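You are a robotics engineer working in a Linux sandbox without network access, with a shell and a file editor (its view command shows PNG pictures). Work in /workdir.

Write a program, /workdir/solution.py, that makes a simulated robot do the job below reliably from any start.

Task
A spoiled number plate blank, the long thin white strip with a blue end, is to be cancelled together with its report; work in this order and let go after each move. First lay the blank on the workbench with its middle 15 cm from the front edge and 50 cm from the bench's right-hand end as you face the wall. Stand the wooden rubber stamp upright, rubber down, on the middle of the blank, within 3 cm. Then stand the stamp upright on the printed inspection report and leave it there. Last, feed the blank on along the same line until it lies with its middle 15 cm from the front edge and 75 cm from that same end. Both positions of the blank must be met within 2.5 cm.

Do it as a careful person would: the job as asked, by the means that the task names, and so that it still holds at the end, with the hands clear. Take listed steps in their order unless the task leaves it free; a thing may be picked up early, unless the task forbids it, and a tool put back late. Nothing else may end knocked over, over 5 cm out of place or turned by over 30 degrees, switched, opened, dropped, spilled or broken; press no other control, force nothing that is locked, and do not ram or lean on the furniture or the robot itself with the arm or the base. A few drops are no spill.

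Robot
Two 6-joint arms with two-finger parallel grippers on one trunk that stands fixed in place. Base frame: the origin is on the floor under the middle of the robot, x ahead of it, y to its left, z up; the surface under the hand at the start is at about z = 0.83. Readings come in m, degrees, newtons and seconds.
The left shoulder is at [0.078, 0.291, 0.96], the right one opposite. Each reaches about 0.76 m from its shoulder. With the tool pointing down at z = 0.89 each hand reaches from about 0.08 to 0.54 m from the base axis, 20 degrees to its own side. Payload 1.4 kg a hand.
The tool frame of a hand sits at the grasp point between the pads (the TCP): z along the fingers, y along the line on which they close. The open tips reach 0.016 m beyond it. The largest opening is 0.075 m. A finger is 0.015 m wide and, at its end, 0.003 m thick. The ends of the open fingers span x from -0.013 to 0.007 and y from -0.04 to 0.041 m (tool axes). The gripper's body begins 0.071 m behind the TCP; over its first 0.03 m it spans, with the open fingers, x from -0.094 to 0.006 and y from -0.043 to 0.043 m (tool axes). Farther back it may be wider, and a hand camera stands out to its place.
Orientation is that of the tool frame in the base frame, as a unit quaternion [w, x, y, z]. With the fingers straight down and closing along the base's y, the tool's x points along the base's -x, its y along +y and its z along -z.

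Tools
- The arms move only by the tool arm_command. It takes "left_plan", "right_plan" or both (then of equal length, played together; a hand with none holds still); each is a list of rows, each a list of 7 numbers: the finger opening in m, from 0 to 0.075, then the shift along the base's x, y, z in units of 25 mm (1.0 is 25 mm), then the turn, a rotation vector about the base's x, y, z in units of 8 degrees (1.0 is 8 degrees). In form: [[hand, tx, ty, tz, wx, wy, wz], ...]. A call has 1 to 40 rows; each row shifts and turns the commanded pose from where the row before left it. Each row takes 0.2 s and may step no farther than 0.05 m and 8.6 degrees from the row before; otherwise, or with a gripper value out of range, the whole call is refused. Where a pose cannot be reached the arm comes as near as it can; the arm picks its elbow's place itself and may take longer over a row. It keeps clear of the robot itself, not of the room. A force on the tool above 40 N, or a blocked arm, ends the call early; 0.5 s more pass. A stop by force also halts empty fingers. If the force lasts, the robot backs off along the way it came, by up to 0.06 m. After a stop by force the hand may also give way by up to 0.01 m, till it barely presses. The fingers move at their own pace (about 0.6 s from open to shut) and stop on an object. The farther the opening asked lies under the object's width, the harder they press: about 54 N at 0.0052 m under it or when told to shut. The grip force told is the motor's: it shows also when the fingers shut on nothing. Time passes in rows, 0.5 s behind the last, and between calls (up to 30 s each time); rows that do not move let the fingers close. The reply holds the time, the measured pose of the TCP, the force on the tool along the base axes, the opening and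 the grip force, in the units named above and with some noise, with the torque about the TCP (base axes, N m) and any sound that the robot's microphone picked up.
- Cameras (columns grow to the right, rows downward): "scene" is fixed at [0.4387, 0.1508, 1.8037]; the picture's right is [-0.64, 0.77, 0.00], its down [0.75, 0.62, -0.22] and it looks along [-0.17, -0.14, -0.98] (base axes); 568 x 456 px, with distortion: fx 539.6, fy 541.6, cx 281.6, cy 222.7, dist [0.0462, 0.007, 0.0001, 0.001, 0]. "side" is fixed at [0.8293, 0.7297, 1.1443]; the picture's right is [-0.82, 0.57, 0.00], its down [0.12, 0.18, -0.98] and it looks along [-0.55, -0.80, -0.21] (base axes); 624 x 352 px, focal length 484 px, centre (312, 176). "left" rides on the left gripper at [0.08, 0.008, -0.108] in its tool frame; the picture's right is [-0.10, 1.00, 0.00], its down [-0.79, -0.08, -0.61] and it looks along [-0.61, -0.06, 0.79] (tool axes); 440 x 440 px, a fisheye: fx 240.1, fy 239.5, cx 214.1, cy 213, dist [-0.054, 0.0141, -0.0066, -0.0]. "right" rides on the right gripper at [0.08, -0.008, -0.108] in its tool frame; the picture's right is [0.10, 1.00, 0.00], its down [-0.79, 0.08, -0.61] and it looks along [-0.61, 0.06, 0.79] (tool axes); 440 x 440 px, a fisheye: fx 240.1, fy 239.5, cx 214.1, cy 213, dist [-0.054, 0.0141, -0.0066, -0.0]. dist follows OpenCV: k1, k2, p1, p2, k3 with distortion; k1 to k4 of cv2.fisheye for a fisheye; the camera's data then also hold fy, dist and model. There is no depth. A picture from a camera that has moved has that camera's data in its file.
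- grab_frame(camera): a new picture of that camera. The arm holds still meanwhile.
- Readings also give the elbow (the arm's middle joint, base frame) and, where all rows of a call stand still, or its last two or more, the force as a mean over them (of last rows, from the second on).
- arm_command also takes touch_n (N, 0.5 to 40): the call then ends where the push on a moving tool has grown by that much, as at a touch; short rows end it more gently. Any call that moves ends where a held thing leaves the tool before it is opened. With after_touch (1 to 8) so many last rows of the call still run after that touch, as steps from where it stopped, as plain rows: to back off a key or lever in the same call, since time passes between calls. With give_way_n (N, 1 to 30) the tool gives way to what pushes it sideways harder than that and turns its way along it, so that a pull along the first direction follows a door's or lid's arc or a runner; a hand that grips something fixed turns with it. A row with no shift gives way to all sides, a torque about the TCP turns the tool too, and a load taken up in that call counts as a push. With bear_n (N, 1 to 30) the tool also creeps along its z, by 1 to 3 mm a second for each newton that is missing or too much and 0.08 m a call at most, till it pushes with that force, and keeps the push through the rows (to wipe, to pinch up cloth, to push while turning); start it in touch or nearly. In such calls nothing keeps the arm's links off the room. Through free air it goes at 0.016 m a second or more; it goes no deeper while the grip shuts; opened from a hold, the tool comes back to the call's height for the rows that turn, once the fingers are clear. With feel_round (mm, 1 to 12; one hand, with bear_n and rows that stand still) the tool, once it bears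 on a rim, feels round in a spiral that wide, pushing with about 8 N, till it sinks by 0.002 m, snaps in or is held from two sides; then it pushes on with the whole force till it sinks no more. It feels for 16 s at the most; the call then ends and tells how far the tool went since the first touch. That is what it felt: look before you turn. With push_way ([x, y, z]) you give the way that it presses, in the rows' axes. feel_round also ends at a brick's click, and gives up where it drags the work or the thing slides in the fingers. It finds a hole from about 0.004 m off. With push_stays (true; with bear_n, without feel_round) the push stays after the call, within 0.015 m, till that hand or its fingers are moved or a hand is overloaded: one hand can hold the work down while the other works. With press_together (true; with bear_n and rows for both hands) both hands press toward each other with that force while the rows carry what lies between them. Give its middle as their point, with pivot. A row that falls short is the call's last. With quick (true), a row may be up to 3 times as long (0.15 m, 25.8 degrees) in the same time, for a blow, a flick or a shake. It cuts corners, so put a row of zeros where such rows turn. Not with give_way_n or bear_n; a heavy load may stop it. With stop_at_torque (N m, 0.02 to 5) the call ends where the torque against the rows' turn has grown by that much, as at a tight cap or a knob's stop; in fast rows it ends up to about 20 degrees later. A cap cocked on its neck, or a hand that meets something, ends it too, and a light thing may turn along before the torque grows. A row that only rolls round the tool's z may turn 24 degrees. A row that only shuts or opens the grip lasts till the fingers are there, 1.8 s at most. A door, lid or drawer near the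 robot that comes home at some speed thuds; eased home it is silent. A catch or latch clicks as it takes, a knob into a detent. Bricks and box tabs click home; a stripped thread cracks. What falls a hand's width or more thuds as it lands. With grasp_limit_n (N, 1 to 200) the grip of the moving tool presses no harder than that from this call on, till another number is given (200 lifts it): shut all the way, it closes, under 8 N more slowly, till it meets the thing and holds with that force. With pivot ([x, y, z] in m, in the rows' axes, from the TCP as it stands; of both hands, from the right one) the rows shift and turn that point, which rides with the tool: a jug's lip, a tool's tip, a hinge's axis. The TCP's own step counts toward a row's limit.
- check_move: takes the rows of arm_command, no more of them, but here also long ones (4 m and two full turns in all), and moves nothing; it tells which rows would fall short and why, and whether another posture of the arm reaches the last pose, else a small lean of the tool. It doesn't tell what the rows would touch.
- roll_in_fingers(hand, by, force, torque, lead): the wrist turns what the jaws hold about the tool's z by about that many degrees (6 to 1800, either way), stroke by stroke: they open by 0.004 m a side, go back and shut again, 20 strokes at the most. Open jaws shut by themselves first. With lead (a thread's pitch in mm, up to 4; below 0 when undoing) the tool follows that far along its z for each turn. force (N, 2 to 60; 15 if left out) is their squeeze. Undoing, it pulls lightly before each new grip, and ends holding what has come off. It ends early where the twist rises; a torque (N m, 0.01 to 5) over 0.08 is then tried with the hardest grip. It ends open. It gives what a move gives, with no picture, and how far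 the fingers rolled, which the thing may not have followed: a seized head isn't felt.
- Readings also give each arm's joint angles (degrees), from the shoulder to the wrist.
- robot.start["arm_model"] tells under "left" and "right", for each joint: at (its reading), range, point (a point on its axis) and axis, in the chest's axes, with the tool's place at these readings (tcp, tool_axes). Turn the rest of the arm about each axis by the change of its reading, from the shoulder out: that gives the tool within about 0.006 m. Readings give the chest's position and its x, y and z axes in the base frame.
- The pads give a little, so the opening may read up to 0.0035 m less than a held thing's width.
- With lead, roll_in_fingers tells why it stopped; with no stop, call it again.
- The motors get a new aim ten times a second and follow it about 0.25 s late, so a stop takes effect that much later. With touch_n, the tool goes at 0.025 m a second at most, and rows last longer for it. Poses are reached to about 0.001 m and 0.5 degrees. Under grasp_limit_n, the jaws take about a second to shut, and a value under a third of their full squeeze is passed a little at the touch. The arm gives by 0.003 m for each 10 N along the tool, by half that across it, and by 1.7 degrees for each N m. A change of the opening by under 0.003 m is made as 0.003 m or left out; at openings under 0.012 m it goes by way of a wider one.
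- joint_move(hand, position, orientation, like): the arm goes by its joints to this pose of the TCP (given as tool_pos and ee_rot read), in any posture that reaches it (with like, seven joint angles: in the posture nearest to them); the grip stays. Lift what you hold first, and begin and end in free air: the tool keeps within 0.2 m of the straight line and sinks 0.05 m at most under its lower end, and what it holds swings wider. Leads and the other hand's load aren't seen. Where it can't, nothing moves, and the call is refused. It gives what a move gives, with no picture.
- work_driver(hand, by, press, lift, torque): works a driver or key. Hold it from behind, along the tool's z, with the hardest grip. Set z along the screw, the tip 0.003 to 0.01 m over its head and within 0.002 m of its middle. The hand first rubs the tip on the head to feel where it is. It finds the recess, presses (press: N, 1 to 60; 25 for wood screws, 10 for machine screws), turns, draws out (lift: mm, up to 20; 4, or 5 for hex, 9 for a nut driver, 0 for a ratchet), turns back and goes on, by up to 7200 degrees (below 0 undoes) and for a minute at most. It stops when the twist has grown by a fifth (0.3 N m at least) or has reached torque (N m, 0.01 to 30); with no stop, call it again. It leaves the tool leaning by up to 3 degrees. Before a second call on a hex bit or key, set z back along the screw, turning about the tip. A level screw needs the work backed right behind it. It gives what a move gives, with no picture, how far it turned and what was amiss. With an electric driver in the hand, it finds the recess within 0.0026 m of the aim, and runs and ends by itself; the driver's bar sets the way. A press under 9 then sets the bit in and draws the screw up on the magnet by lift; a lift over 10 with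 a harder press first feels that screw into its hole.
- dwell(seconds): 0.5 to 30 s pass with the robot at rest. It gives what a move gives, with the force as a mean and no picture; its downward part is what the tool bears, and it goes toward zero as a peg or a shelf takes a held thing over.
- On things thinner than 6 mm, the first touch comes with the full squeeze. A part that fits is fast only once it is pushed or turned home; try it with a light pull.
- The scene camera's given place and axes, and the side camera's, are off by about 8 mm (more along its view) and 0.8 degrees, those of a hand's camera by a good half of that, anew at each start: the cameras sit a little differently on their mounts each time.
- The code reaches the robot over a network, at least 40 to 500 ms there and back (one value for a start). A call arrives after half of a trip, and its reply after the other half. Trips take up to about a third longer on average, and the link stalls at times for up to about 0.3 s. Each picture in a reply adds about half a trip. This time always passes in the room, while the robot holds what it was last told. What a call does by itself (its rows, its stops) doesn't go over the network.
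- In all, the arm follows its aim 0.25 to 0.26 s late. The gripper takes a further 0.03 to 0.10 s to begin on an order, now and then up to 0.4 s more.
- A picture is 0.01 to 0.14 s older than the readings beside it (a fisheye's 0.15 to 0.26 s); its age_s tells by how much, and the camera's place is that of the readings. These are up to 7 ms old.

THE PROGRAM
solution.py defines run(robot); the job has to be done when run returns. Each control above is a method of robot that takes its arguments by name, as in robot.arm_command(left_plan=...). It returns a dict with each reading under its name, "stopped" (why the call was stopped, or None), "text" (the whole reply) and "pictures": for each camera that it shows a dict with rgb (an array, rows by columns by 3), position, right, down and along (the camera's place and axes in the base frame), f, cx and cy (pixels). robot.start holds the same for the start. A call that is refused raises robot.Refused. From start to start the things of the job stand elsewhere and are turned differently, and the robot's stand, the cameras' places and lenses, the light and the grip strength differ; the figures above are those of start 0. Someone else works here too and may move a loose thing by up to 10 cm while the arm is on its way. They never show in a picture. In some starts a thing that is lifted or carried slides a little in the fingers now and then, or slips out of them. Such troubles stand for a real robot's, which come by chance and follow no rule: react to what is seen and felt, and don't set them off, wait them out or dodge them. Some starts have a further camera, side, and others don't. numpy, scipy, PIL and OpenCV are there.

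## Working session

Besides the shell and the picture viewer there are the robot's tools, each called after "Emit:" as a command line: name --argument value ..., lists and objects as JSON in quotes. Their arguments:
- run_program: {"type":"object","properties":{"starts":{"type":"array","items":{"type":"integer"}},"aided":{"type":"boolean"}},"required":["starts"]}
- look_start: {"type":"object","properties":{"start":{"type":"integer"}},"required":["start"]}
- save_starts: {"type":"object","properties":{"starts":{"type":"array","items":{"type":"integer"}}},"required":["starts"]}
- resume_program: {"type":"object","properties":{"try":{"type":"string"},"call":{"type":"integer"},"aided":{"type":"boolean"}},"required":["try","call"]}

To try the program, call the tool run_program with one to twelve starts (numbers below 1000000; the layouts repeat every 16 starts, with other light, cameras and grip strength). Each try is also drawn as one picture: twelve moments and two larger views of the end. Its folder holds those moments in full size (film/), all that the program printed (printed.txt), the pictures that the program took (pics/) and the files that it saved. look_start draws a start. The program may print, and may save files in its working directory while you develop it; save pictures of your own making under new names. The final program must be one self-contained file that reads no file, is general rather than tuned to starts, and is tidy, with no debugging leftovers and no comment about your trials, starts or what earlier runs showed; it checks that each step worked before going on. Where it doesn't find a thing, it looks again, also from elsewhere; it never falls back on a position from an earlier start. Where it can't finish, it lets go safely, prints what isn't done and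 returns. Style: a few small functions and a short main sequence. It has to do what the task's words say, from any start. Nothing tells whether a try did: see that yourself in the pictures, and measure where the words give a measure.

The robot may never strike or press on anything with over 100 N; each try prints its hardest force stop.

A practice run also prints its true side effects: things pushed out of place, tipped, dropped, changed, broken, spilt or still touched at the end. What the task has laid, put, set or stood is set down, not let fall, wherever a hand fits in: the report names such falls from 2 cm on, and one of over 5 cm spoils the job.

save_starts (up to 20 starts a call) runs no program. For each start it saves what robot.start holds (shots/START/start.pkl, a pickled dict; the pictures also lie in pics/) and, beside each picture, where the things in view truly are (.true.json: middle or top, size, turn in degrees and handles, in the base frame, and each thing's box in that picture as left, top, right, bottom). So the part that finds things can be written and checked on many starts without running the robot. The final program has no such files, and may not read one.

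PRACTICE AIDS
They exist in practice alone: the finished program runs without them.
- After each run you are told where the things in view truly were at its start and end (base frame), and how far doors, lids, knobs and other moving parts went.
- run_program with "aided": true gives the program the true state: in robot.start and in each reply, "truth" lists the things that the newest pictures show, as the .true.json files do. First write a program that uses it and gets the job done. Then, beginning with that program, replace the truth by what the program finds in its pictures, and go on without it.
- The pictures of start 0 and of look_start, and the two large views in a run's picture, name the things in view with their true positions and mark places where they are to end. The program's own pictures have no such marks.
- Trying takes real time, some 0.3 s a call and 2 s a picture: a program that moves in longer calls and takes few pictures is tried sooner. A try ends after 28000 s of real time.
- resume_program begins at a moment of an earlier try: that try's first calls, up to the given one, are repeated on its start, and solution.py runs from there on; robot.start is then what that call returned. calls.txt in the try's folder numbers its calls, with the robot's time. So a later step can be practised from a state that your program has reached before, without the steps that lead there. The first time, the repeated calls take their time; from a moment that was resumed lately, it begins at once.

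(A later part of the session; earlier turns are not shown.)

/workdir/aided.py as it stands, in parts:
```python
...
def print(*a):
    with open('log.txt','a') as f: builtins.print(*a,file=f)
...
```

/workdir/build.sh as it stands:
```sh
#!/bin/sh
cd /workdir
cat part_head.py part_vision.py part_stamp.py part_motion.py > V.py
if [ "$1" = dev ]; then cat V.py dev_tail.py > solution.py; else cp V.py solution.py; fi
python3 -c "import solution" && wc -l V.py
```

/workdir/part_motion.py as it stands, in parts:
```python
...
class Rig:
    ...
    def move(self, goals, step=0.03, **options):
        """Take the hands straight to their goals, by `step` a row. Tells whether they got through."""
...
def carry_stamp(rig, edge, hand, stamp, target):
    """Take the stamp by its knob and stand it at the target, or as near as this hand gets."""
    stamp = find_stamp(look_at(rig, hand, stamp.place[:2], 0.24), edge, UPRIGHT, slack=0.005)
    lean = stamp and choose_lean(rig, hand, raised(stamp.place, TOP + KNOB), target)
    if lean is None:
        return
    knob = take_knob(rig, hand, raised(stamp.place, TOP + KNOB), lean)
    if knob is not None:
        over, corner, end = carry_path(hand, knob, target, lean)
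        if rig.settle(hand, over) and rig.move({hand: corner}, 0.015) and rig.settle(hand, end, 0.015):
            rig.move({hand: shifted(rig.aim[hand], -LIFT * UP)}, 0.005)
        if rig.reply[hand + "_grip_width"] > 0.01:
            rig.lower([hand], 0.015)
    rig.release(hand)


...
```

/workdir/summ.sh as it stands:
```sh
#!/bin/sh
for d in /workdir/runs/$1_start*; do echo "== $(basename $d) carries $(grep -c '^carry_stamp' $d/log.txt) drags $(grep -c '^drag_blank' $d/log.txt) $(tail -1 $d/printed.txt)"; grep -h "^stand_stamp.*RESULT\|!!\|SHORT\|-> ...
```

```bash
cd /workdir && cut -c1-130 runs/016_start59/log.txt | grep -v "^fit\|^    r\|mount" | awk '/^    l/{last=$0; next} {if(last!="" && $0 ~ /PIC/)print last; last=""; print}' | head -60
```

```text
  PIC 0 left
  PIC 1 right
  PIC 2 scene
  PIC 3 scene
find_stamp -> Pose([0.4947 0.2365 0.016 ],[ 87.   0. -90.]) [0.474, 0.245, 0.846]
    l 132.2 [0.4778 0.239  0.9864] err [1. 3. 3.] 0.6 F [-9.2, 1.4, -3.7] w 0.0745 
  PIC 4 left
find_stamp -> Pose([0.5161 0.241  0.0177],[ 88.  -0. -90.]) [0.474, 0.245, 0.846]
    l 134.8 [0.421  0.2451 0.9312] err [3. 2. 6.] 0.5 F [0.3, 0.7, 2.9] w 0.0745 
  PIC 5 left
find_stamp -> Pose([0.5172 0.2402 0.0194],[ 88.   0. -90.]) [0.474, 0.245, 0.846]
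    l 144.4 [0.4493 0.2425 0.846 ] err [7. 1. 4.] 1.2 F [2.9, -0.3, 3.5] w 0.0308 
  PIC 6 left
      TRUE rubber stamp [0.48, 0.244, 0.861] -91.0 88
      TRUE rubber stamp [0.482, 0.244, 0.867] -91.0 88
    l 146.5 [0.4641 0.2413 0.878 ] err [-2.  2. -6.] 0.7 F [-3.5, 0.2, -2.1] w 0.0308 
  PIC 7 left
      TRUE rubber stamp [0.497, 0.244, 0.88] -91.0 88
    l 148.4 [0.4794 0.2398 0.8922] err [-0.  3. -3.] 0.3 F [-2.2, 0.3, -1.7] w 0.0308 
  PIC 8 left
      TRUE rubber stamp [0.518, 0.242, 0.89] -91.0 88
    l 150.5 [0.5001 0.2404 0.9016] err [-2.  1. -4.] 0.4 F [-4.4, 0.7, -1.6] w 0.0308 
  PIC 9 left
      TRUE rubber stamp [0.541, 0.242, 0.893] -91.0 88
    l 151.8 [0.5218 0.24   0.9008] err [-1.  2. -2.] 0.3 F [-6.7, 0.6, 0.2] w 0.0308 
  PIC 10 left
      TRUE rubber stamp [0.557, 0.24, 0.888] -91.0 88
    l 153.7 [0.5401 0.2384 0.8998] err [-1.  1. -3.] 0.4 F [-4.6, 1.3, -1.4] w 0.0308 
  PIC 11 left
      TRUE rubber stamp [0.545, 0.244, 0.846] -68.0 89
      TRUE pen [0.607, 0.111, 0.834] -86.0 0
    l 158.9 [0.27 0.48 1.03] err [-2.  2. -9.] 1.0 F [-0.1, -0.8, -2.1] w 0.0749 
  PIC 12 scene
  PIC 13 scene
find_stamp -> Pose([0.5623 0.2514 0.016 ],[111.   0. -90.]) [0.545, 0.244, 0.846]
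    l 162.2 [0.5103 0.2564 1.0018] err [ 2.  3. 10.] 1.4 F [-2.6, 1.2, -0.5] w 0.0749 
  PIC 14 left
find_stamp -> Pose([0.5852 0.2552 0.0182],[110.   0. -90.]) [0.545, 0.244, 0.846]
    l 164.9 [0.4959 0.2222 0.9318] err [3. 1. 5.] 0.7 F [8.0, -2.1, 1.7] w 0.0749 
  PIC 15 left
find_stamp -> Pose([0.586  0.2552 0.0191],[111.   0. -90.]) [0.545, 0.244, 0.846]
    l 173.0 [0.5223 0.2331 0.8378] err [ 3.  1. 12.] 1.3 F [0.8, -0.5, 2.6] w 0.0308 
  PIC 16 left
      TRUE rubber stamp [0.554, 0.244, 0.874] -67.0 89
    l 176.1 [0.5337 0.2358 0.8636] err [ 1. -0. 11.] 0.7 F [0.0, -0.3, 1.8] w 0.0308 
  PIC 17 left
      TRUE rubber stamp [0.569, 0.25, 0.89] -67.0 88
    l 179.1 [0.5481 0.241  0.8796] err [2. 1. 9.] 0.6 F [1.1, -0.4, 1.1] w 0.0308 
  PIC 18 left
      TRUE rubber stamp [0.589, 0.257, 0.901] -67.0 88
      TRUE rubber stamp [0.588, 0.257, 0.892] -67.0 88
    l 182.0 [0.5672 0.2486 0.8874] err [ 2.  0. 10.] 0.8 F [5.4, -2.0, 1.1] w 0.0308 
  PIC 19 left
      TRUE rubber stamp [0.61, 0.264, 0.903] -67.0 88
      TRUE rubber stamp [0.607, 0.265, 0.89] -67.0 87
    l 185.6 [0.5898 0.2578 0.8923] err [-1. -1.  6.] 0.4 F [-6.8, 0.1, -1.7] w 0.0308 
  PIC 20 left
      TRUE rubber stamp [0.626, 0.27, 0.9] -67.0 87
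      TRUE rubber stamp [0.625, 0.271, 0.893] -67.0 87
    l 187.4 [0.6056 0.2633 0.8897] err [ 1. -1. 10.] 0.6 F [1.6, 0.6, 1.4] w 0.0308 
```

```bash
cd /workdir && cat > /tmp/jumps.py <<'EOF'
import re,sys,glob,numpy as np
for d in sorted(sum([glob.glob(f'runs/{r}_start*') for r in sys.argv[1:]],[])):
    L=open(d+'/log.txt').read().splitlines(); drag=held=False; out=[]
    for i,l in enumerate(L):
        if l.startswith('touch_blank -> True'): drag=True
        if l.startswith('locate'): drag=False
        if l.startswith('take_knob -> [') : held=True
        if l.startswith('carry_stamp'): held=False
        if 'TRUE' in l:
            near=' '.join(L[i+1:i+8])
            if 'blank' in l and not drag: out.append(f'{i}:{l.strip()}')
            elif 'stamp' in l and not held and 'take_knob' not in near: out.append(f'{i}:{l.strip()}')
            elif 'stamp' in l and int(l.split()[-1])>6: out.append(f'{i}:{l.strip()}')
            elif 'stamp' not in l and 'blank' not in l: out.append(f'{i}:{l.strip()}')
    if out: print(d,out[:4])
EOF
python3 /tmp/jumps.py 012 013 014 | cut -c1-330; grep -h "w 0.0[12]" runs/01[234]*/log.txt | grep -o "w 0.0[0-9]*" | sort | uniq -c | tr '\n' ' '
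```

```text
runs/013_start41 ['193:TRUE rubber stamp [0.435, -0.148, 0.872] -152.0 7', '198:TRUE rubber stamp [0.431, -0.15, 0.882] -152.0 7', '200:TRUE rubber stamp [0.434, -0.149, 0.891] -152.0 7', '203:TRUE rubber stamp [0.668, -0.064, 0.893] -153.0 7']
runs/014_start49 ['263:TRUE plate blank [0.498, -0.155, 0.831] -91.0 0']
runs/014_start54 ['137:TRUE rubber stamp [0.52, 0.246, 0.846] -69.0 89']
runs/014_start57 ['183:TRUE rubber stamp [0.404, 0.371, 0.846] -104.0 89']
runs/014_start59 ['228:TRUE rubber stamp [0.474, 0.245, 0.846] -92.0 89']
      5 w 0.0137      15 w 0.0139       2 w 0.014      20 w 0.0141       5 w 0.0142      12 w 0.0143     132 w 0.0144      70 w 0.0145     194 w 0.0146     119 w 0.0147     484 w 0.0148     216 w 0.0149     200 w 0.015     246 w 0.0151     301 w 0.0152      48 w 0.0153      96 w 0.0154      65 w 0.0155      15 w 0.0156       9 w 0.0163      15 w 0.0165      31 w 0.0166       7 w 0.0168       9 w 0.028      17 w 0.0283       7 w 0.0285      28 w 0.0286      13 w 0.0288      14 w 0.0289      24 w 0.029      36 w 0.0291      83 w 0.0292      21 w 0.0293      35 w 0.0294      17 w 0.0295      55 w 0.0296      41 w 0.0297      33 w 0.0298      16 w 0.0299 
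```

```bash
cd /workdir && python3 - <<'EOF'
def sub(path, old, new):
    s=open(path).read(); assert s.count(old)==1,(path,old[:60],s.count(old)); open(path,'w').write(s.replace(old,new))
sub('part_motion.py','rig.move({hand: corner}, 0.015)','rig.move({hand: corner}, 0.008)')
EOF
./build.sh dev
```

```text
751 V.py
```

Emit:
run_program --starts '[54,64,65,66,67,68,69,70,71,72,73,74]' --aided true

```text
start 54: the program ran to its end; ended at 157 s after 108 calls; force stops 0; side effects: none; picture: runs/017_start54/film.png
truly, at the start (base frame, m): plate blank middle [0.546, -0.118, 0.831], turned -90.0 degrees; workbench top top [0.705, 0.1, 0.83], turned -90.0 degrees; rubber stamp middle [0.603, 0.258, 0.869], turned -90.0 degrees; report sheet middle [0.73, -0.12, 0.83], its own corners [[0.622, -0.267, 0.83], [0.832, -0.27, 0.831], [0.838, 0.026, 0.831], [0.628, 0.03, 0.83]], 100% lying open; workbench drawer lock middle [0.382, 0.172, 0.69], turned to 90.0 degrees (shut 0.0, open 90.0); pen middle [0.645, 0.15, 0.834], turned -85.0 degrees; workbench right drawer middle [0.56, -0.125, 0.654], slid to 0.0 (shut 0.0, open 0.44)
truly, at the end (base frame, m): plate blank middle [0.494, 0.051, 0.831], turned -91.0 degrees; workbench top top [0.705, 0.1, 0.83], turned -90.0 degrees; rubber stamp middle [0.705, -0.127, 0.869], turned -128.0 degrees; report sheet middle [0.73, -0.12, 0.83], its own corners [[0.622, -0.267, 0.83], [0.832, -0.27, 0.831], [0.838, 0.026, 0.831], [0.628, 0.03, 0.83]], 100% lying open; computer power key middle [0.692, -0.445, 0.989], slid to -0.0 (shut 0.0, open 0.004)
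truly, parts that move: workbench drawer lock turns from 0 (shut) to 90 (open) degrees: 90 at the start, 90 to 90 on the way, 90 at the end; workbench right drawer slides from 0 (shut) to 440 (open) mm: 0 at the start, 0 to 0 on the way, 0 at the end; computer power key slides from 0 (shut) to 4 (open) mm: -0 at the start, -0 to -0 on the way, -0 at the end; sanitiser pump slides from 0 (shut) to 13 (open) mm: -0 at the start, -0 to -0 on the way, -0 at the end; remote power key slides from 0 (shut) to 4 (open) mm: -0 at the start, -0 to -0 on the way, -0 at the end; workbench left drawer slides from 0 (shut) to 440 (open) mm: 0 at the start, 0 to 0 on the way, 0 at the end; workbench right door turns from 0 (shut) to 105 (open) degrees: 0 at the start, 0 to 0 on the way, 0 at the end
Done.

start 64: the program ran to its end; ended at 180 s after 130 calls; force stops 0; side effects: none; picture: runs/017_start64/film.png
truly, at the start (base frame, m): plate blank middle [0.378, -0.01, 0.831], turned -90.0 degrees; workbench top top [0.655, 0.1, 0.83], turned -90.0 degrees; rubber stamp middle [0.384, 0.311, 0.869], turned -90.0 degrees; report sheet middle [0.68, -0.12, 0.83], its own corners [[0.572, -0.267, 0.83], [0.782, -0.27, 0.831], [0.788, 0.026, 0.831], [0.578, 0.03, 0.83]], 100% lying open; workbench drawer lock middle [0.332, 0.172, 0.69], turned to 90.0 degrees (shut 0.0, open 90.0); pen middle [0.595, 0.15, 0.834], turned -85.0 degrees; workbench right drawer middle [0.51, -0.125, 0.654], slid to 0.0 (shut 0.0, open 0.44); car key middle [0.646, -0.333, 0.837], turned -10.0 degrees
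truly, at the end (base frame, m): plate blank middle [0.447, 0.056, 0.831], turned -91.0 degrees; workbench top top [0.655, 0.1, 0.83], turned -90.0 degrees; rubber stamp middle [0.676, -0.113, 0.869], turned -140.0 degrees; report sheet middle [0.68, -0.12, 0.83], its own corners [[0.572, -0.267, 0.83], [0.782, -0.27, 0.831], [0.788, 0.027, 0.831], [0.578, 0.03, 0.83]], 100% lying open; computer power key middle [0.642, -0.445, 0.989], slid to -0.0 (shut 0.0, open 0.004); socket middle [0.62, -0.57, 0.849], turned -90.0 degrees; socket middle [0.62, -0.63, 0.849], turned -70.0 degrees
truly, parts that move: workbench drawer lock turns from 0 (shut) to 90 (open) degrees: 90 at the start, 90 to 90 on the way, 90 at the end; workbench right drawer slides from 0 (shut) to 440 (open) mm: 0 at the start, 0 to 0 on the way, 0 at the end; computer power key slides from 0 (shut) to 4 (open) mm: -0 at the start, -0 to -0 on the way, -0 at the end; workbench left drawer slides from 0 (shut) to 440 (open) mm: 0 at the start, 0 to 0 on the way, 0 at the end; workbench right door turns from 0 (shut) to 105 (open) degrees: 0 at the start, 0 to 0 on the way, 0 at the end; sanitiser pump slides from 0 (shut) to 13 (open) mm: -0 at the start, -0 to -0 on the way, -0 at the end
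Done.

start 65: the program ran to its end; ended at 153 s after 109 calls; force stops 0; side effects: none; picture: runs/017_start65/film.png
truly, at the start (base frame, m): plate blank middle [0.528, -0.04, 0.831], turned -90.0 degrees; workbench top top [0.705, 0.15, 0.83], turned -90.0 degrees; rubber stamp middle [0.522, 0.398, 0.869], turned -90.0 degrees; report sheet middle [0.73, -0.07, 0.83], its own corners [[0.622, -0.217, 0.83], [0.832, -0.22, 0.831], [0.838, 0.076, 0.831], [0.628, 0.08, 0.83]], 100% lying open; workbench drawer lock middle [0.382, 0.222, 0.69], turned to 90.0 degrees (shut 0.0, open 90.0); pen middle [0.645, 0.2, 0.834], turned -85.0 degrees
truly, at the end (base frame, m): plate blank middle [0.489, 0.097, 0.831], turned -90.0 degrees; workbench top top [0.705, 0.15, 0.83], turned -90.0 degrees; rubber stamp middle [0.694, -0.084, 0.869], turned -147.0 degrees; report sheet middle [0.73, -0.07, 0.83], its own corners [[0.622, -0.217, 0.83], [0.832, -0.22, 0.831], [0.838, 0.076, 0.831], [0.628, 0.08, 0.83]], 100% lying open; computer power key middle [0.692, -0.395, 0.989], slid to -0.0 (shut 0.0, open 0.004); socket middle [0.67, -0.52, 0.849], turned -90.0 degrees
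truly, parts that move: workbench drawer lock turns from 0 (shut) to 90 (open) degrees: 90 at the start, 90 to 90 on the way, 90 at the end; computer power key slides from 0 (shut) to 4 (open) mm: -0 at the start, -0 to -0 on the way, -0 at the end; workbench right drawer slides from 0 (shut) to 440 (open) mm: 0 at the start, 0 to 0 on the way, 0 at the end; sanitiser pump slides from 0 (shut) to 13 (open) mm: -0 at the start, -0 to -0 on the way, -0 at the end; workbench left drawer slides from 0 (shut) to 440 (open) mm: 0 at the start, 0 to 0 on the way, 0 at the end; remote power key slides from 0 (shut) to 4 (open) mm: -0 at the start, -0 to -0 on the way, -0 at the end; workbench right door turns from 0 (shut) to 105 (open) degrees: 0 at the start, 0 to 0 on the way, 0 at the end
Done.

start 66: the program ran to its end; ended at 163 s after 108 calls; force stops 0; side effects: none; picture: runs/017_start66/film.png
truly, at the start (base frame, m): plate blank middle [0.391, -0.062, 0.831], turned -90.0 degrees; workbench top top [0.605, 0.1, 0.83], turned -90.0 degrees; rubber stamp middle [0.457, 0.275, 0.869], turned -90.0 degrees; report sheet middle [0.63, -0.12, 0.83], its own corners [[0.522, -0.267, 0.83], [0.732, -0.27, 0.831], [0.738, 0.026, 0.831], [0.528, 0.03, 0.83]], 100% lying open; workbench drawer lock middle [0.282, 0.172, 0.69], turned to 90.0 degrees (shut 0.0, open 90.0); pen middle [0.545, 0.15, 0.834], turned -85.0 degrees; workbench right drawer middle [0.46, -0.125, 0.654], slid to 0.0 (shut 0.0, open 0.44); car key middle [0.596, -0.333, 0.837], turned -10.0 degrees; diagnostic adapter middle [0.64, 0.17, 0.855], turned -82.0 degrees; computer power key middle [0.592, -0.445, 0.989], slid to -0.0 (shut 0.0, open 0.004)
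truly, at the end (base frame, m): plate blank middle [0.387, 0.052, 0.831], turned -89.0 degrees; workbench top top [0.605, 0.1, 0.83], turned -90.0 degrees; rubber stamp middle [0.634, -0.117, 0.869], turned -142.0 degrees; report sheet middle [0.63, -0.12, 0.83], its own corners [[0.523, -0.266, 0.83], [0.733, -0.27, 0.831], [0.738, 0.027, 0.831], [0.528, 0.03, 0.83]], 100% lying open; computer power key middle [0.592, -0.445, 0.989], slid to -0.0 (shut 0.0, open 0.004); socket middle [0.57, -0.57, 0.849], turned -90.0 degrees; tread gauge middle [0.564, 0.61, 0.836], turned -60.0 degrees; socket middle [0.57, -0.63, 0.849], turned -70.0 degrees; knee pad middle [0.07, 0.775, 0.855]; car key middle [0.596, -0.333, 0.837], turned -10.0 degrees; socket middle [0.63, -0.57, 0.849], turned -50.0 degrees; socket middle [0.63, -0.63, 0.849], turned -30.0 degrees; small computer middle [0.7, -0.445, 0.99], turned -90.0 degrees; remote control middle [0.67, 0.47, 0.838], turned -90.0 degrees
truly, parts that move: workbench drawer lock turns from 0 (shut) to 90 (open) degrees: 90 at the start, 90 to 90 on the way, 90 at the end; workbench right drawer slides from 0 (shut) to 440 (open) mm: 0 at the start, 0 to 0 on the way, 0 at the end; computer power key slides from 0 (shut) to 4 (open) mm: -0 at the start, -0 to -0 on the way, -0 at the end; workbench left drawer slides from 0 (shut) to 440 (open) mm: 0 at the start, 0 to 0 on the way, 0 at the end; remote power key slides from 0 (shut) to 4 (open) mm: -0 at the start, -0 to -0 on the way, -0 at the end; sanitiser pump slides from 0 (shut) to 13 (open) mm: -0 at the start, -0 to -0 on the way, -0 at the end
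Done.

start 67: the program ran to its end; ended at 140 s after 106 calls; force stops 0; side effects: none; picture: runs/017_start67/film.png
truly, at the start (base frame, m): plate blank middle [0.472, -0.074, 0.831], turned -90.0 degrees; workbench top top [0.655, 0.15, 0.83], turned -90.0 degrees; rubber stamp middle [0.511, 0.258, 0.869], turned -90.0 degrees; report sheet middle [0.68, -0.07, 0.83], its own corners [[0.572, -0.217, 0.83], [0.782, -0.22, 0.831], [0.788, 0.076, 0.831], [0.578, 0.08, 0.83]], 100% lying open; workbench drawer lock middle [0.332, 0.222, 0.69], turned to 90.0 degrees (shut 0.0, open 90.0); pen middle [0.595, 0.2, 0.834], turned -85.0 degrees; workbench right drawer middle [0.51, -0.075, 0.654], slid to 0.0 (shut 0.0, open 0.44); car key middle [0.646, -0.283, 0.837], turned -10.0 degrees; computer power key middle [0.642, -0.395, 0.989], slid to -0.0 (shut 0.0, open 0.004); diagnostic adapter middle [0.69, 0.22, 0.855], turned -82.0 degrees
truly, at the end (base frame, m): plate blank middle [0.444, 0.106, 0.831], turned -90.0 degrees; workbench top top [0.655, 0.15, 0.83], turned -90.0 degrees; rubber stamp middle [0.677, -0.071, 0.869], turned -134.0 degrees; report sheet middle [0.68, -0.07, 0.83], its own corners [[0.573, -0.217, 0.83], [0.782, -0.22, 0.831], [0.788, 0.077, 0.831], [0.578, 0.08, 0.83]], 100% lying open; computer power key middle [0.642, -0.395, 0.989], slid to -0.0 (shut 0.0, open 0.004); socket middle [0.62, -0.52, 0.849], turned -90.0 degrees; socket middle [0.62, -0.58, 0.849], turned -70.0 degrees; socket middle [0.68, -0.52, 0.849], turned -50.0 degrees
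truly, parts that move: workbench drawer lock turns from 0 (shut) to 90 (open) degrees: 90 at the start, 90 to 90 on the way, 90 at the end; workbench right drawer slides from 0 (shut) to 440 (open) mm: 0 at the start, 0 to 0 on the way, 0 at the end; computer power key slides from 0 (shut) to 4 (open) mm: -0 at the start, -0 to -0 on the way, -0 at the end; workbench left drawer slides from 0 (shut) to 440 (open) mm: 0 at the start, 0 to 0 on the way, 0 at the end; sanitiser pump slides from 0 (shut) to 13 (open) mm: -0 at the start, -0 to -0 on the way, -0 at the end; remote power key slides from 0 (shut) to 4 (open) mm: -0 at the start, -0 to -0 on the way, -0 at the end
Done.

start 68: the program ran to its end; ended at 191 s after 156 calls; force stops 0; side effects: none; picture: runs/017_start68/film.png
truly, at the start (base frame, m): plate blank middle [0.405, -0.027, 0.831], turned -90.0 degrees; workbench top top [0.655, 0.1, 0.83], turned -90.0 degrees; rubber stamp middle [0.533, 0.205, 0.869], turned -90.0 degrees; report sheet middle [0.68, -0.12, 0.83], its own corners [[0.572, -0.267, 0.83], [0.782, -0.27, 0.831], [0.788, 0.027, 0.831], [0.578, 0.03, 0.83]], 100% lying open; workbench drawer lock middle [0.332, 0.172, 0.69], turned to 90.0 degrees (shut 0.0, open 90.0); pen middle [0.595, 0.15, 0.834], turned -85.0 degrees; workbench right drawer middle [0.51, -0.125, 0.654], slid to 0.0 (shut 0.0, open 0.44); diagnostic adapter middle [0.69, 0.17, 0.855], turned -82.0 degrees; car key middle [0.646, -0.333, 0.837], turned -10.0 degrees
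truly, at the end (base frame, m): plate blank middle [0.441, 0.056, 0.831], turned -89.0 degrees; workbench top top [0.655, 0.1, 0.83], turned -90.0 degrees; rubber stamp middle [0.677, -0.122, 0.869], turned -129.0 degrees; report sheet middle [0.68, -0.12, 0.83], its own corners [[0.572, -0.266, 0.83], [0.782, -0.271, 0.831], [0.788, 0.026, 0.831], [0.578, 0.031, 0.83]], 100% lying open; computer power key middle [0.642, -0.445, 0.989], slid to -0.0 (shut 0.0, open 0.004); knee pad middle [0.12, 0.775, 0.855]; socket middle [0.62, -0.57, 0.849], turned -90.0 degrees; tread gauge middle [0.614, 0.61, 0.836], turned -60.0 degrees; socket middle [0.62, -0.63, 0.849], turned -70.0 degrees
truly, parts that move: workbench drawer lock turns from 0 (shut) to 90 (open) degrees: 90 at the start, 90 to 90 on the way, 90 at the end; workbench right drawer slides from 0 (shut) to 440 (open) mm: 0 at the start, 0 to 0 on the way, 0 at the end; computer power key slides from 0 (shut) to 4 (open) mm: -0 at the start, -0 to -0 on the way, -0 at the end; workbench left drawer slides from 0 (shut) to 440 (open) mm: 0 at the start, 0 to 0 on the way, 0 at the end; sanitiser pump slides from 0 (shut) to 13 (open) mm: -0 at the start, -0 to -0 on the way, -0 at the end; remote power key slides from 0 (shut) to 4 (open) mm: -0 at the start, -0 to -0 on the way, -0 at the end
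Done.

start 69: the program ran to its end; ended at 127 s after 104 calls; force stops 0; side effects: none; picture: runs/017_start69/film.png
truly, at the start (base frame, m): plate blank middle [0.494, -0.041, 0.831], turned -90.0 degrees; workbench top top [0.705, 0.1, 0.83], turned -90.0 degrees; rubber stamp middle [0.507, 0.326, 0.869], turned -90.0 degrees; report sheet middle [0.73, -0.12, 0.83], its own corners [[0.622, -0.267, 0.83], [0.832, -0.27, 0.831], [0.838, 0.026, 0.831], [0.628, 0.03, 0.83]], 100% lying open; workbench drawer lock middle [0.382, 0.172, 0.69], turned to 90.0 degrees (shut 0.0, open 90.0); pen middle [0.645, 0.15, 0.834], turned -85.0 degrees; workbench right drawer middle [0.56, -0.125, 0.654], slid to 0.0 (shut 0.0, open 0.44)
truly, at the end (base frame, m): plate blank middle [0.493, 0.044, 0.831], turned -90.0 degrees; workbench top top [0.705, 0.1, 0.83], turned -90.0 degrees; rubber stamp middle [0.698, -0.133, 0.869], turned -141.0 degrees; report sheet middle [0.73, -0.12, 0.83], its own corners [[0.622, -0.267, 0.83], [0.832, -0.271, 0.831], [0.838, 0.026, 0.831], [0.628, 0.03, 0.83]], 100% lying open; knee pad middle [0.17, 0.775, 0.855]; computer power key middle [0.692, -0.445, 0.989], slid to -0.0 (shut 0.0, open 0.004); spanner middle [0.102, 0.603, 0.644], turned -2.0 degrees; socket middle [0.67, -0.57, 0.849], turned -90.0 degrees
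truly, parts that move: workbench drawer lock turns from 0 (shut) to 90 (open) degrees: 90 at the start, 90 to 90 on the way, 90 at the end; workbench right drawer slides from 0 (shut) to 440 (open) mm: 0 at the start, 0 to 0 on the way, 0 at the end; computer power key slides from 0 (shut) to 4 (open) mm: -0 at the start, -0 to -0 on the way, -0 at the end; sanitiser pump slides from 0 (shut) to 13 (open) mm: -0 at the start, -0 to -0 on the way, -0 at the end; workbench left drawer slides from 0 (shut) to 440 (open) mm: 0 at the start, 0 to 0 on the way, 0 at the end; remote power key slides from 0 (shut) to 4 (open) mm: -0 at the start, -0 to -0 on the way, -0 at the end
Done.

start 70: the program ran to its end; ended at 163 s after 112 calls; force stops 0; side effects: none; picture: runs/017_start70/film.png
truly, at the start (base frame, m): plate blank middle [0.546, -0.118, 0.831], turned -90.0 degrees; workbench top top [0.705, 0.1, 0.83], turned -90.0 degrees; rubber stamp middle [0.603, 0.258, 0.869], turned -90.0 degrees; report sheet middle [0.73, -0.12, 0.83], its own corners [[0.622, -0.267, 0.83], [0.832, -0.27, 0.831], [0.838, 0.026, 0.831], [0.628, 0.03, 0.83]], 100% lying open; workbench drawer lock middle [0.382, 0.172, 0.69], turned to 90.0 degrees (shut 0.0, open 90.0); pen middle [0.645, 0.15, 0.834], turned -85.0 degrees; workbench right drawer middle [0.56, -0.125, 0.654], slid to 0.0 (shut 0.0, open 0.44)
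truly, at the end (base frame, m): plate blank middle [0.495, 0.059, 0.831], turned -91.0 degrees; workbench top top [0.705, 0.1, 0.83], turned -90.0 degrees; rubber stamp middle [0.705, -0.125, 0.869], turned -131.0 degrees; report sheet middle [0.73, -0.12, 0.83], its own corners [[0.623, -0.267, 0.83], [0.833, -0.27, 0.831], [0.838, 0.027, 0.831], [0.628, 0.03, 0.83]], 100% lying open; computer power key middle [0.692, -0.445, 0.989], slid to -0.0 (shut 0.0, open 0.004)
truly, parts that move: workbench drawer lock turns from 0 (shut) to 90 (open) degrees: 90 at the start, 90 to 90 on the way, 90 at the end; workbench right drawer slides from 0 (shut) to 440 (open) mm: 0 at the start, 0 to 0 on the way, 0 at the end; computer power key slides from 0 (shut) to 4 (open) mm: -0 at the start, -0 to -0 on the way, -0 at the end; sanitiser pump slides from 0 (shut) to 13 (open) mm: -0 at the start, -0 to -0 on the way, -0 at the end; remote power key slides from 0 (shut) to 4 (open) mm: -0 at the start, -0 to -0 on the way, -0 at the end
Done.

start 71: the program ran to its end; ended at 156 s after 127 calls; force stops 0; side effects: none; picture: runs/017_start71/film.png
truly, at the start (base frame, m): plate blank middle [0.41, -0.076, 0.831], turned -90.0 degrees; workbench top top [0.705, 0.1, 0.83], turned -90.0 degrees; rubber stamp middle [0.497, 0.236, 0.869], turned -90.0 degrees; report sheet middle [0.73, -0.12, 0.83], its own corners [[0.622, -0.267, 0.83], [0.832, -0.27, 0.831], [0.838, 0.026, 0.831], [0.628, 0.03, 0.83]], 100% lying open; workbench drawer lock middle [0.382, 0.172, 0.69], turned to 90.0 degrees (shut 0.0, open 90.0); pen middle [0.645, 0.15, 0.834], turned -85.0 degrees; workbench right drawer middle [0.56, -0.125, 0.654], slid to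 0.0 (shut 0.0, open 0.44)
truly, at the end (base frame, m): plate blank middle [0.488, 0.048, 0.831], turned -90.0 degrees; workbench top top [0.705, 0.1, 0.83], turned -90.0 degrees; rubber stamp middle [0.708, -0.132, 0.869], turned -130.0 degrees; report sheet middle [0.73, -0.12, 0.83], its own corners [[0.622, -0.267, 0.83], [0.832, -0.27, 0.831], [0.838, 0.027, 0.831], [0.628, 0.03, 0.83]], 100% lying open; computer power key middle [0.692, -0.445, 0.989], slid to -0.0 (shut 0.0, open 0.004)
truly, parts that move: workbench drawer lock turns from 0 (shut) to 90 (open) degrees: 90 at the start, 90 to 90 on the way, 90 at the end; workbench right drawer slides from 0 (shut) to 440 (open) mm: 0 at the start, 0 to 0 on the way, 0 at the end; computer power key slides from 0 (shut) to 4 (open) mm: -0 at the start, -0 to -0 on the way, -0 at the end; workbench left drawer slides from 0 (shut) to 440 (open) mm: 0 at the start, 0 to 0 on the way, 0 at the end; workbench right door turns from 0 (shut) to 105 (open) degrees: 0 at the start, 0 to 0 on the way, 0 at the end; sanitiser pump slides from 0 (shut) to 13 (open) mm: -0 at the start, -0 to -0 on the way, -0 at the end; remote power key slides from 0 (shut) to 4 (open) mm: -0 at the start, -0 to -0 on the way, -0 at the end
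Done.

start 72: the program ran to its end; ended at 222 s after 146 calls; force stops 0; side effects: none; picture: runs/017_start72/film.png
truly, at the start (base frame, m): plate blank middle [0.445, 0.06, 0.831], turned -90.0 degrees; workbench top top [0.705, 0.1, 0.83], turned -90.0 degrees; rubber stamp middle [0.538, 0.372, 0.869], turned -90.0 degrees; report sheet middle [0.73, -0.12, 0.83], its own corners [[0.622, -0.267, 0.83], [0.832, -0.27, 0.831], [0.838, 0.026, 0.831], [0.628, 0.03, 0.83]], 100% lying open; workbench drawer lock middle [0.382, 0.172, 0.69], turned to 90.0 degrees (shut 0.0, open 90.0); pen middle [0.645, 0.15, 0.834], turned -85.0 degrees; workbench right drawer middle [0.56, -0.125, 0.654], slid to 0.0 (shut 0.0, open 0.44)
truly, at the end (base frame, m): plate blank middle [0.489, 0.052, 0.831], turned -89.0 degrees; workbench top top [0.705, 0.1, 0.83], turned -90.0 degrees; rubber stamp middle [0.705, -0.123, 0.869], turned -147.0 degrees; report sheet middle [0.73, -0.12, 0.83], its own corners [[0.622, -0.267, 0.83], [0.832, -0.27, 0.831], [0.838, 0.026, 0.831], [0.628, 0.03, 0.83]], 100% lying open
truly, parts that move: workbench drawer lock turns from 0 (shut) to 90 (open) degrees: 90 at the start, 90 to 90 on the way, 90 at the end; workbench right drawer slides from 0 (shut) to 440 (open) mm: 0 at the start, 0 to 0 on the way, 0 at the end; computer power key slides from 0 (shut) to 4 (open) mm: -0 at the start, -0 to -0 on the way, -0 at the end; workbench left drawer slides from 0 (shut) to 440 (open) mm: 0 at the start, 0 to 0 on the way, 0 at the end; sanitiser pump slides from 0 (shut) to 13 (open) mm: -0 at the start, -0 to -0 on the way, -0 at the end; remote power key slides from 0 (shut) to 4 (open) mm: -0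 at the start, -0 to -0 on the way, -0 at the end
Done.

start 73: the program ran to its end; ended at 180 s after 131 calls; force stops 0; side effects: none; picture: runs/017_start73/film.png
truly, at the start (base frame, m): plate blank middle [0.402, 0.103, 0.831], turned -90.0 degrees; workbench top top [0.655, 0.15, 0.83], turned -90.0 degrees; rubber stamp middle [0.619, 0.409, 0.869], turned -90.0 degrees; report sheet middle [0.68, -0.07, 0.83], its own corners [[0.572, -0.217, 0.83], [0.782, -0.22, 0.831], [0.788, 0.077, 0.831], [0.578, 0.08, 0.83]], 100% lying open; workbench drawer lock middle [0.332, 0.222, 0.69], turned to 90.0 degrees (shut 0.0, open 90.0); pen middle [0.595, 0.2, 0.834], turned -85.0 degrees; workbench right drawer middle [0.51, -0.075, 0.654], slid to 0.0 (shut 0.0, open 0.44); diagnostic adapter middle [0.69, 0.22, 0.855], turned -82.0 degrees
truly, at the end (base frame, m): plate blank middle [0.441, 0.096, 0.831], turned -90.0 degrees; workbench top top [0.655, 0.15, 0.83], turned -90.0 degrees; rubber stamp middle [0.681, -0.066, 0.869], turned -154.0 degrees; report sheet middle [0.68, -0.07, 0.83], its own corners [[0.572, -0.216, 0.83], [0.782, -0.22, 0.831], [0.788, 0.077, 0.831], [0.578, 0.081, 0.83]], 100% lying open; computer power key middle [0.642, -0.395, 0.989], slid to -0.0 (shut 0.0, open 0.004); socket middle [0.62, -0.52, 0.849], turned -90.0 degrees; socket middle [0.62, -0.58, 0.849], turned -70.0 degrees; knee pad middle [0.12, 0.825, 0.855]; tread gauge middle [0.614, 0.66, 0.836], turned -60.0 degrees
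truly, parts that move: workbench drawer lock turns from 0 (shut) to 90 (open) degrees: 90 at the start, 90 to 90 on the way, 90 at the end; workbench right drawer slides from 0 (shut) to 440 (open) mm: 0 at the start, 0 to 0 on the way, 0 at the end; computer power key slides from 0 (shut) to 4 (open) mm: -0 at the start, -0 to -0 on the way, -0 at the end; workbench left drawer slides from 0 (shut) to 440 (open) mm: 0 at the start, 0 to 0 on the way, 0 at the end; remote power key slides from 0 (shut) to 4 (open) mm: -0 at the start, -0 to -0 on the way, -0 at the end; sanitiser pump slides from 0 (shut) to 13 (open) mm: -0 at the start, -0 to -0 on the way, -0 at the end
Done.

start 74: the program ran to its end; ended at 189 s after 152 calls; force stops 0; side effects: none; picture: runs/017_start74/film.png
truly, at the start (base frame, m): plate blank middle [0.345, -0.084, 0.831], turned -90.0 degrees; workbench top top [0.655, 0.15, 0.83], turned -90.0 degrees; rubber stamp middle [0.527, 0.192, 0.869], turned -90.0 degrees; report sheet middle [0.68, -0.07, 0.83], its own corners [[0.572, -0.217, 0.83], [0.782, -0.22, 0.831], [0.788, 0.076, 0.831], [0.578, 0.08, 0.83]], 100% lying open; workbench drawer lock middle [0.332, 0.222, 0.69], turned to 90.0 degrees (shut 0.0, open 90.0); pen middle [0.595, 0.2, 0.834], turned -85.0 degrees; workbench right drawer middle [0.51, -0.075, 0.654], slid to 0.0 (shut 0.0, open 0.44); car key middle [0.646, -0.283, 0.837], turned -10.0 degrees; diagnostic adapter middle [0.69, 0.22, 0.855], turned -82.0 degrees; computer power key middle [0.642, -0.395, 0.989], slid to -0.0 (shut 0.0, open 0.004)
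truly, at the end (base frame, m): plate blank middle [0.444, 0.102, 0.831], turned -89.0 degrees; workbench top top [0.655, 0.15, 0.83], turned -90.0 degrees; rubber stamp middle [0.68, -0.067, 0.869], turned -127.0 degrees; report sheet middle [0.68, -0.07, 0.83], its own corners [[0.573, -0.217, 0.83], [0.782, -0.22, 0.831], [0.788, 0.077, 0.831], [0.578, 0.08, 0.83]], 100% lying open; computer power key middle [0.642, -0.395, 0.989], slid to -0.0 (shut 0.0, open 0.004); socket middle [0.62, -0.52, 0.849], turned -90.0 degrees; socket middle [0.62, -0.58, 0.849], turned -70.0 degrees; tread gauge middle [0.614, 0.66, 0.836], turned -60.0 degrees; socket middle [0.68, -0.52, 0.849], turned -50.0 degrees
truly, parts that move: workbench drawer lock turns from 0 (shut) to 90 (open) degrees: 90 at the start, 90 to 90 on the way, 90 at the end; workbench right drawer slides from 0 (shut) to 440 (open) mm: 0 at the start, 0 to 0 on the way, 0 at the end; computer power key slides from 0 (shut) to 4 (open) mm: -0 at the start, -0 to -0 on the way, -0 at the end; workbench left drawer slides from 0 (shut) to 440 (open) mm: 0 at the start, 0 to 0 on the way, 0 at the end; sanitiser pump slides from 0 (shut) to 13 (open) mm: -0 at the start, -0 to -0 on the way, -0 at the end; remote power key slides from 0 (shut) to 4 (open) mm: -0 at the start, -0 to -0 on the way, -0 at the end; workbench right door turns from 0 (shut) to 105 (open) degrees: 0 at the start, 0 to 0 on the way, 0 at the end
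Done.
```

```bash
cd /workdir && ./summ.sh 017; python3 /tmp/jumps.py 017 | cut -c1-300
```

```text
== 017_start54 carries 2 drags 2 Done.
stand_stamp [0.15  0.507] s-b [-0.009 -0.007] s-r [-0.249 -0.08 ]
stand_stamp [0.154 0.751] s-b [ 0.211 -0.178] s-r [-0.025 -0.007]
== 017_start64 carries 2 drags 3 Done.
stand_stamp [0.15  0.503] s-b [-0.002 -0.002] s-r [-0.242 -0.079]
stand_stamp [0.157 0.756] s-b [ 0.229 -0.169] s-r [-0.004  0.007]
== 017_start65 carries 2 drags 2 Done.
stand_stamp [0.149 0.501] s-b [0.008 0.   ] s-r [-0.233 -0.079]
stand_stamp [0.149 0.747] s-b [ 0.205 -0.181] s-r [-0.036 -0.014]
== 017_start66 carries 2 drags 2 Done.
stand_stamp [0.153 0.505] s-b [0.006 0.003] s-r [-0.231 -0.072]
stand_stamp [0.147 0.752] s-b [ 0.247 -0.169] s-r [0.004 0.003]
== 017_start67 carries 2 drags 2 Done.
stand_stamp [0.152 0.502] s-b [ 0.001 -0.003] s-r [-0.237 -0.081]
stand_stamp [0.154 0.756] s-b [ 0.233 -0.177] s-r [-0.003 -0.001]
== 017_start68 carries 2 drags 4 Done.
stand_stamp [0.152 0.504] s-b [ 0.004 -0.001] s-r [-0.234 -0.077]
stand_stamp [0.151 0.756] s-b [ 0.236 -0.178] s-r [-0.003 -0.002]
== 017_start69 carries 2 drags 2 Done.
stand_stamp [0.152 0.507] s-b [-0.009 -0.01 ] s-r [-0.247 -0.083]
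stand_stamp [0.153 0.744] s-b [ 0.205 -0.177] s-r [-0.032 -0.013]
== 017_start70 carries 2 drags 2 Done.
stand_stamp [0.146 0.5  ] s-b [-0.005 -0.002] s-r [-0.249 -0.082]
stand_stamp [0.155 0.759] s-b [ 0.21  -0.184] s-r [-0.025 -0.005]
== 017_start71 carries 2 drags 3 Done.
register -> None 
stand_stamp [0.147 0.498] s-b [0.002 0.005] s-r [-0.241 -0.077]
stand_stamp [0.148 0.748] s-b [ 0.22 -0.18] s-r [-0.022 -0.012]
== 017_start72 carries 2 drags 4 Done.
stand_stamp [0.154 0.505] s-b [0.003 0.009] s-r [-0.233 -0.066]
stand_stamp [0.149 0.752] s-b [ 0.216 -0.175] s-r [-0.025 -0.003]
== 017_start73 carries 2 drags 3 Done.
stand_stamp [0.15 0.5 ] s-b [-0.002  0.   ] s-r [-0.242 -0.08 ]
stand_stamp [0.151 0.746] s-b [ 0.24  -0.162] s-r [0.001 0.004]
== 017_start74 carries 2 drags 4 Done.
stand_stamp [0.154 0.502] s-b [0.008 0.006] s-r [-0.228 -0.072]
stand_stamp [0.154 0.752] s-b [ 0.236 -0.169] s-r [0.    0.003]
runs/017_start54 ['103:TRUE rubber stamp [0.48, -0.195, 0.885] -131.0 7', '106:TRUE rubber stamp [0.482, -0.2, 0.874] -131.0 7']
runs/017_start64 ['230:TRUE plate blank [0.445, -0.203, 0.831] -92.0 0']
```

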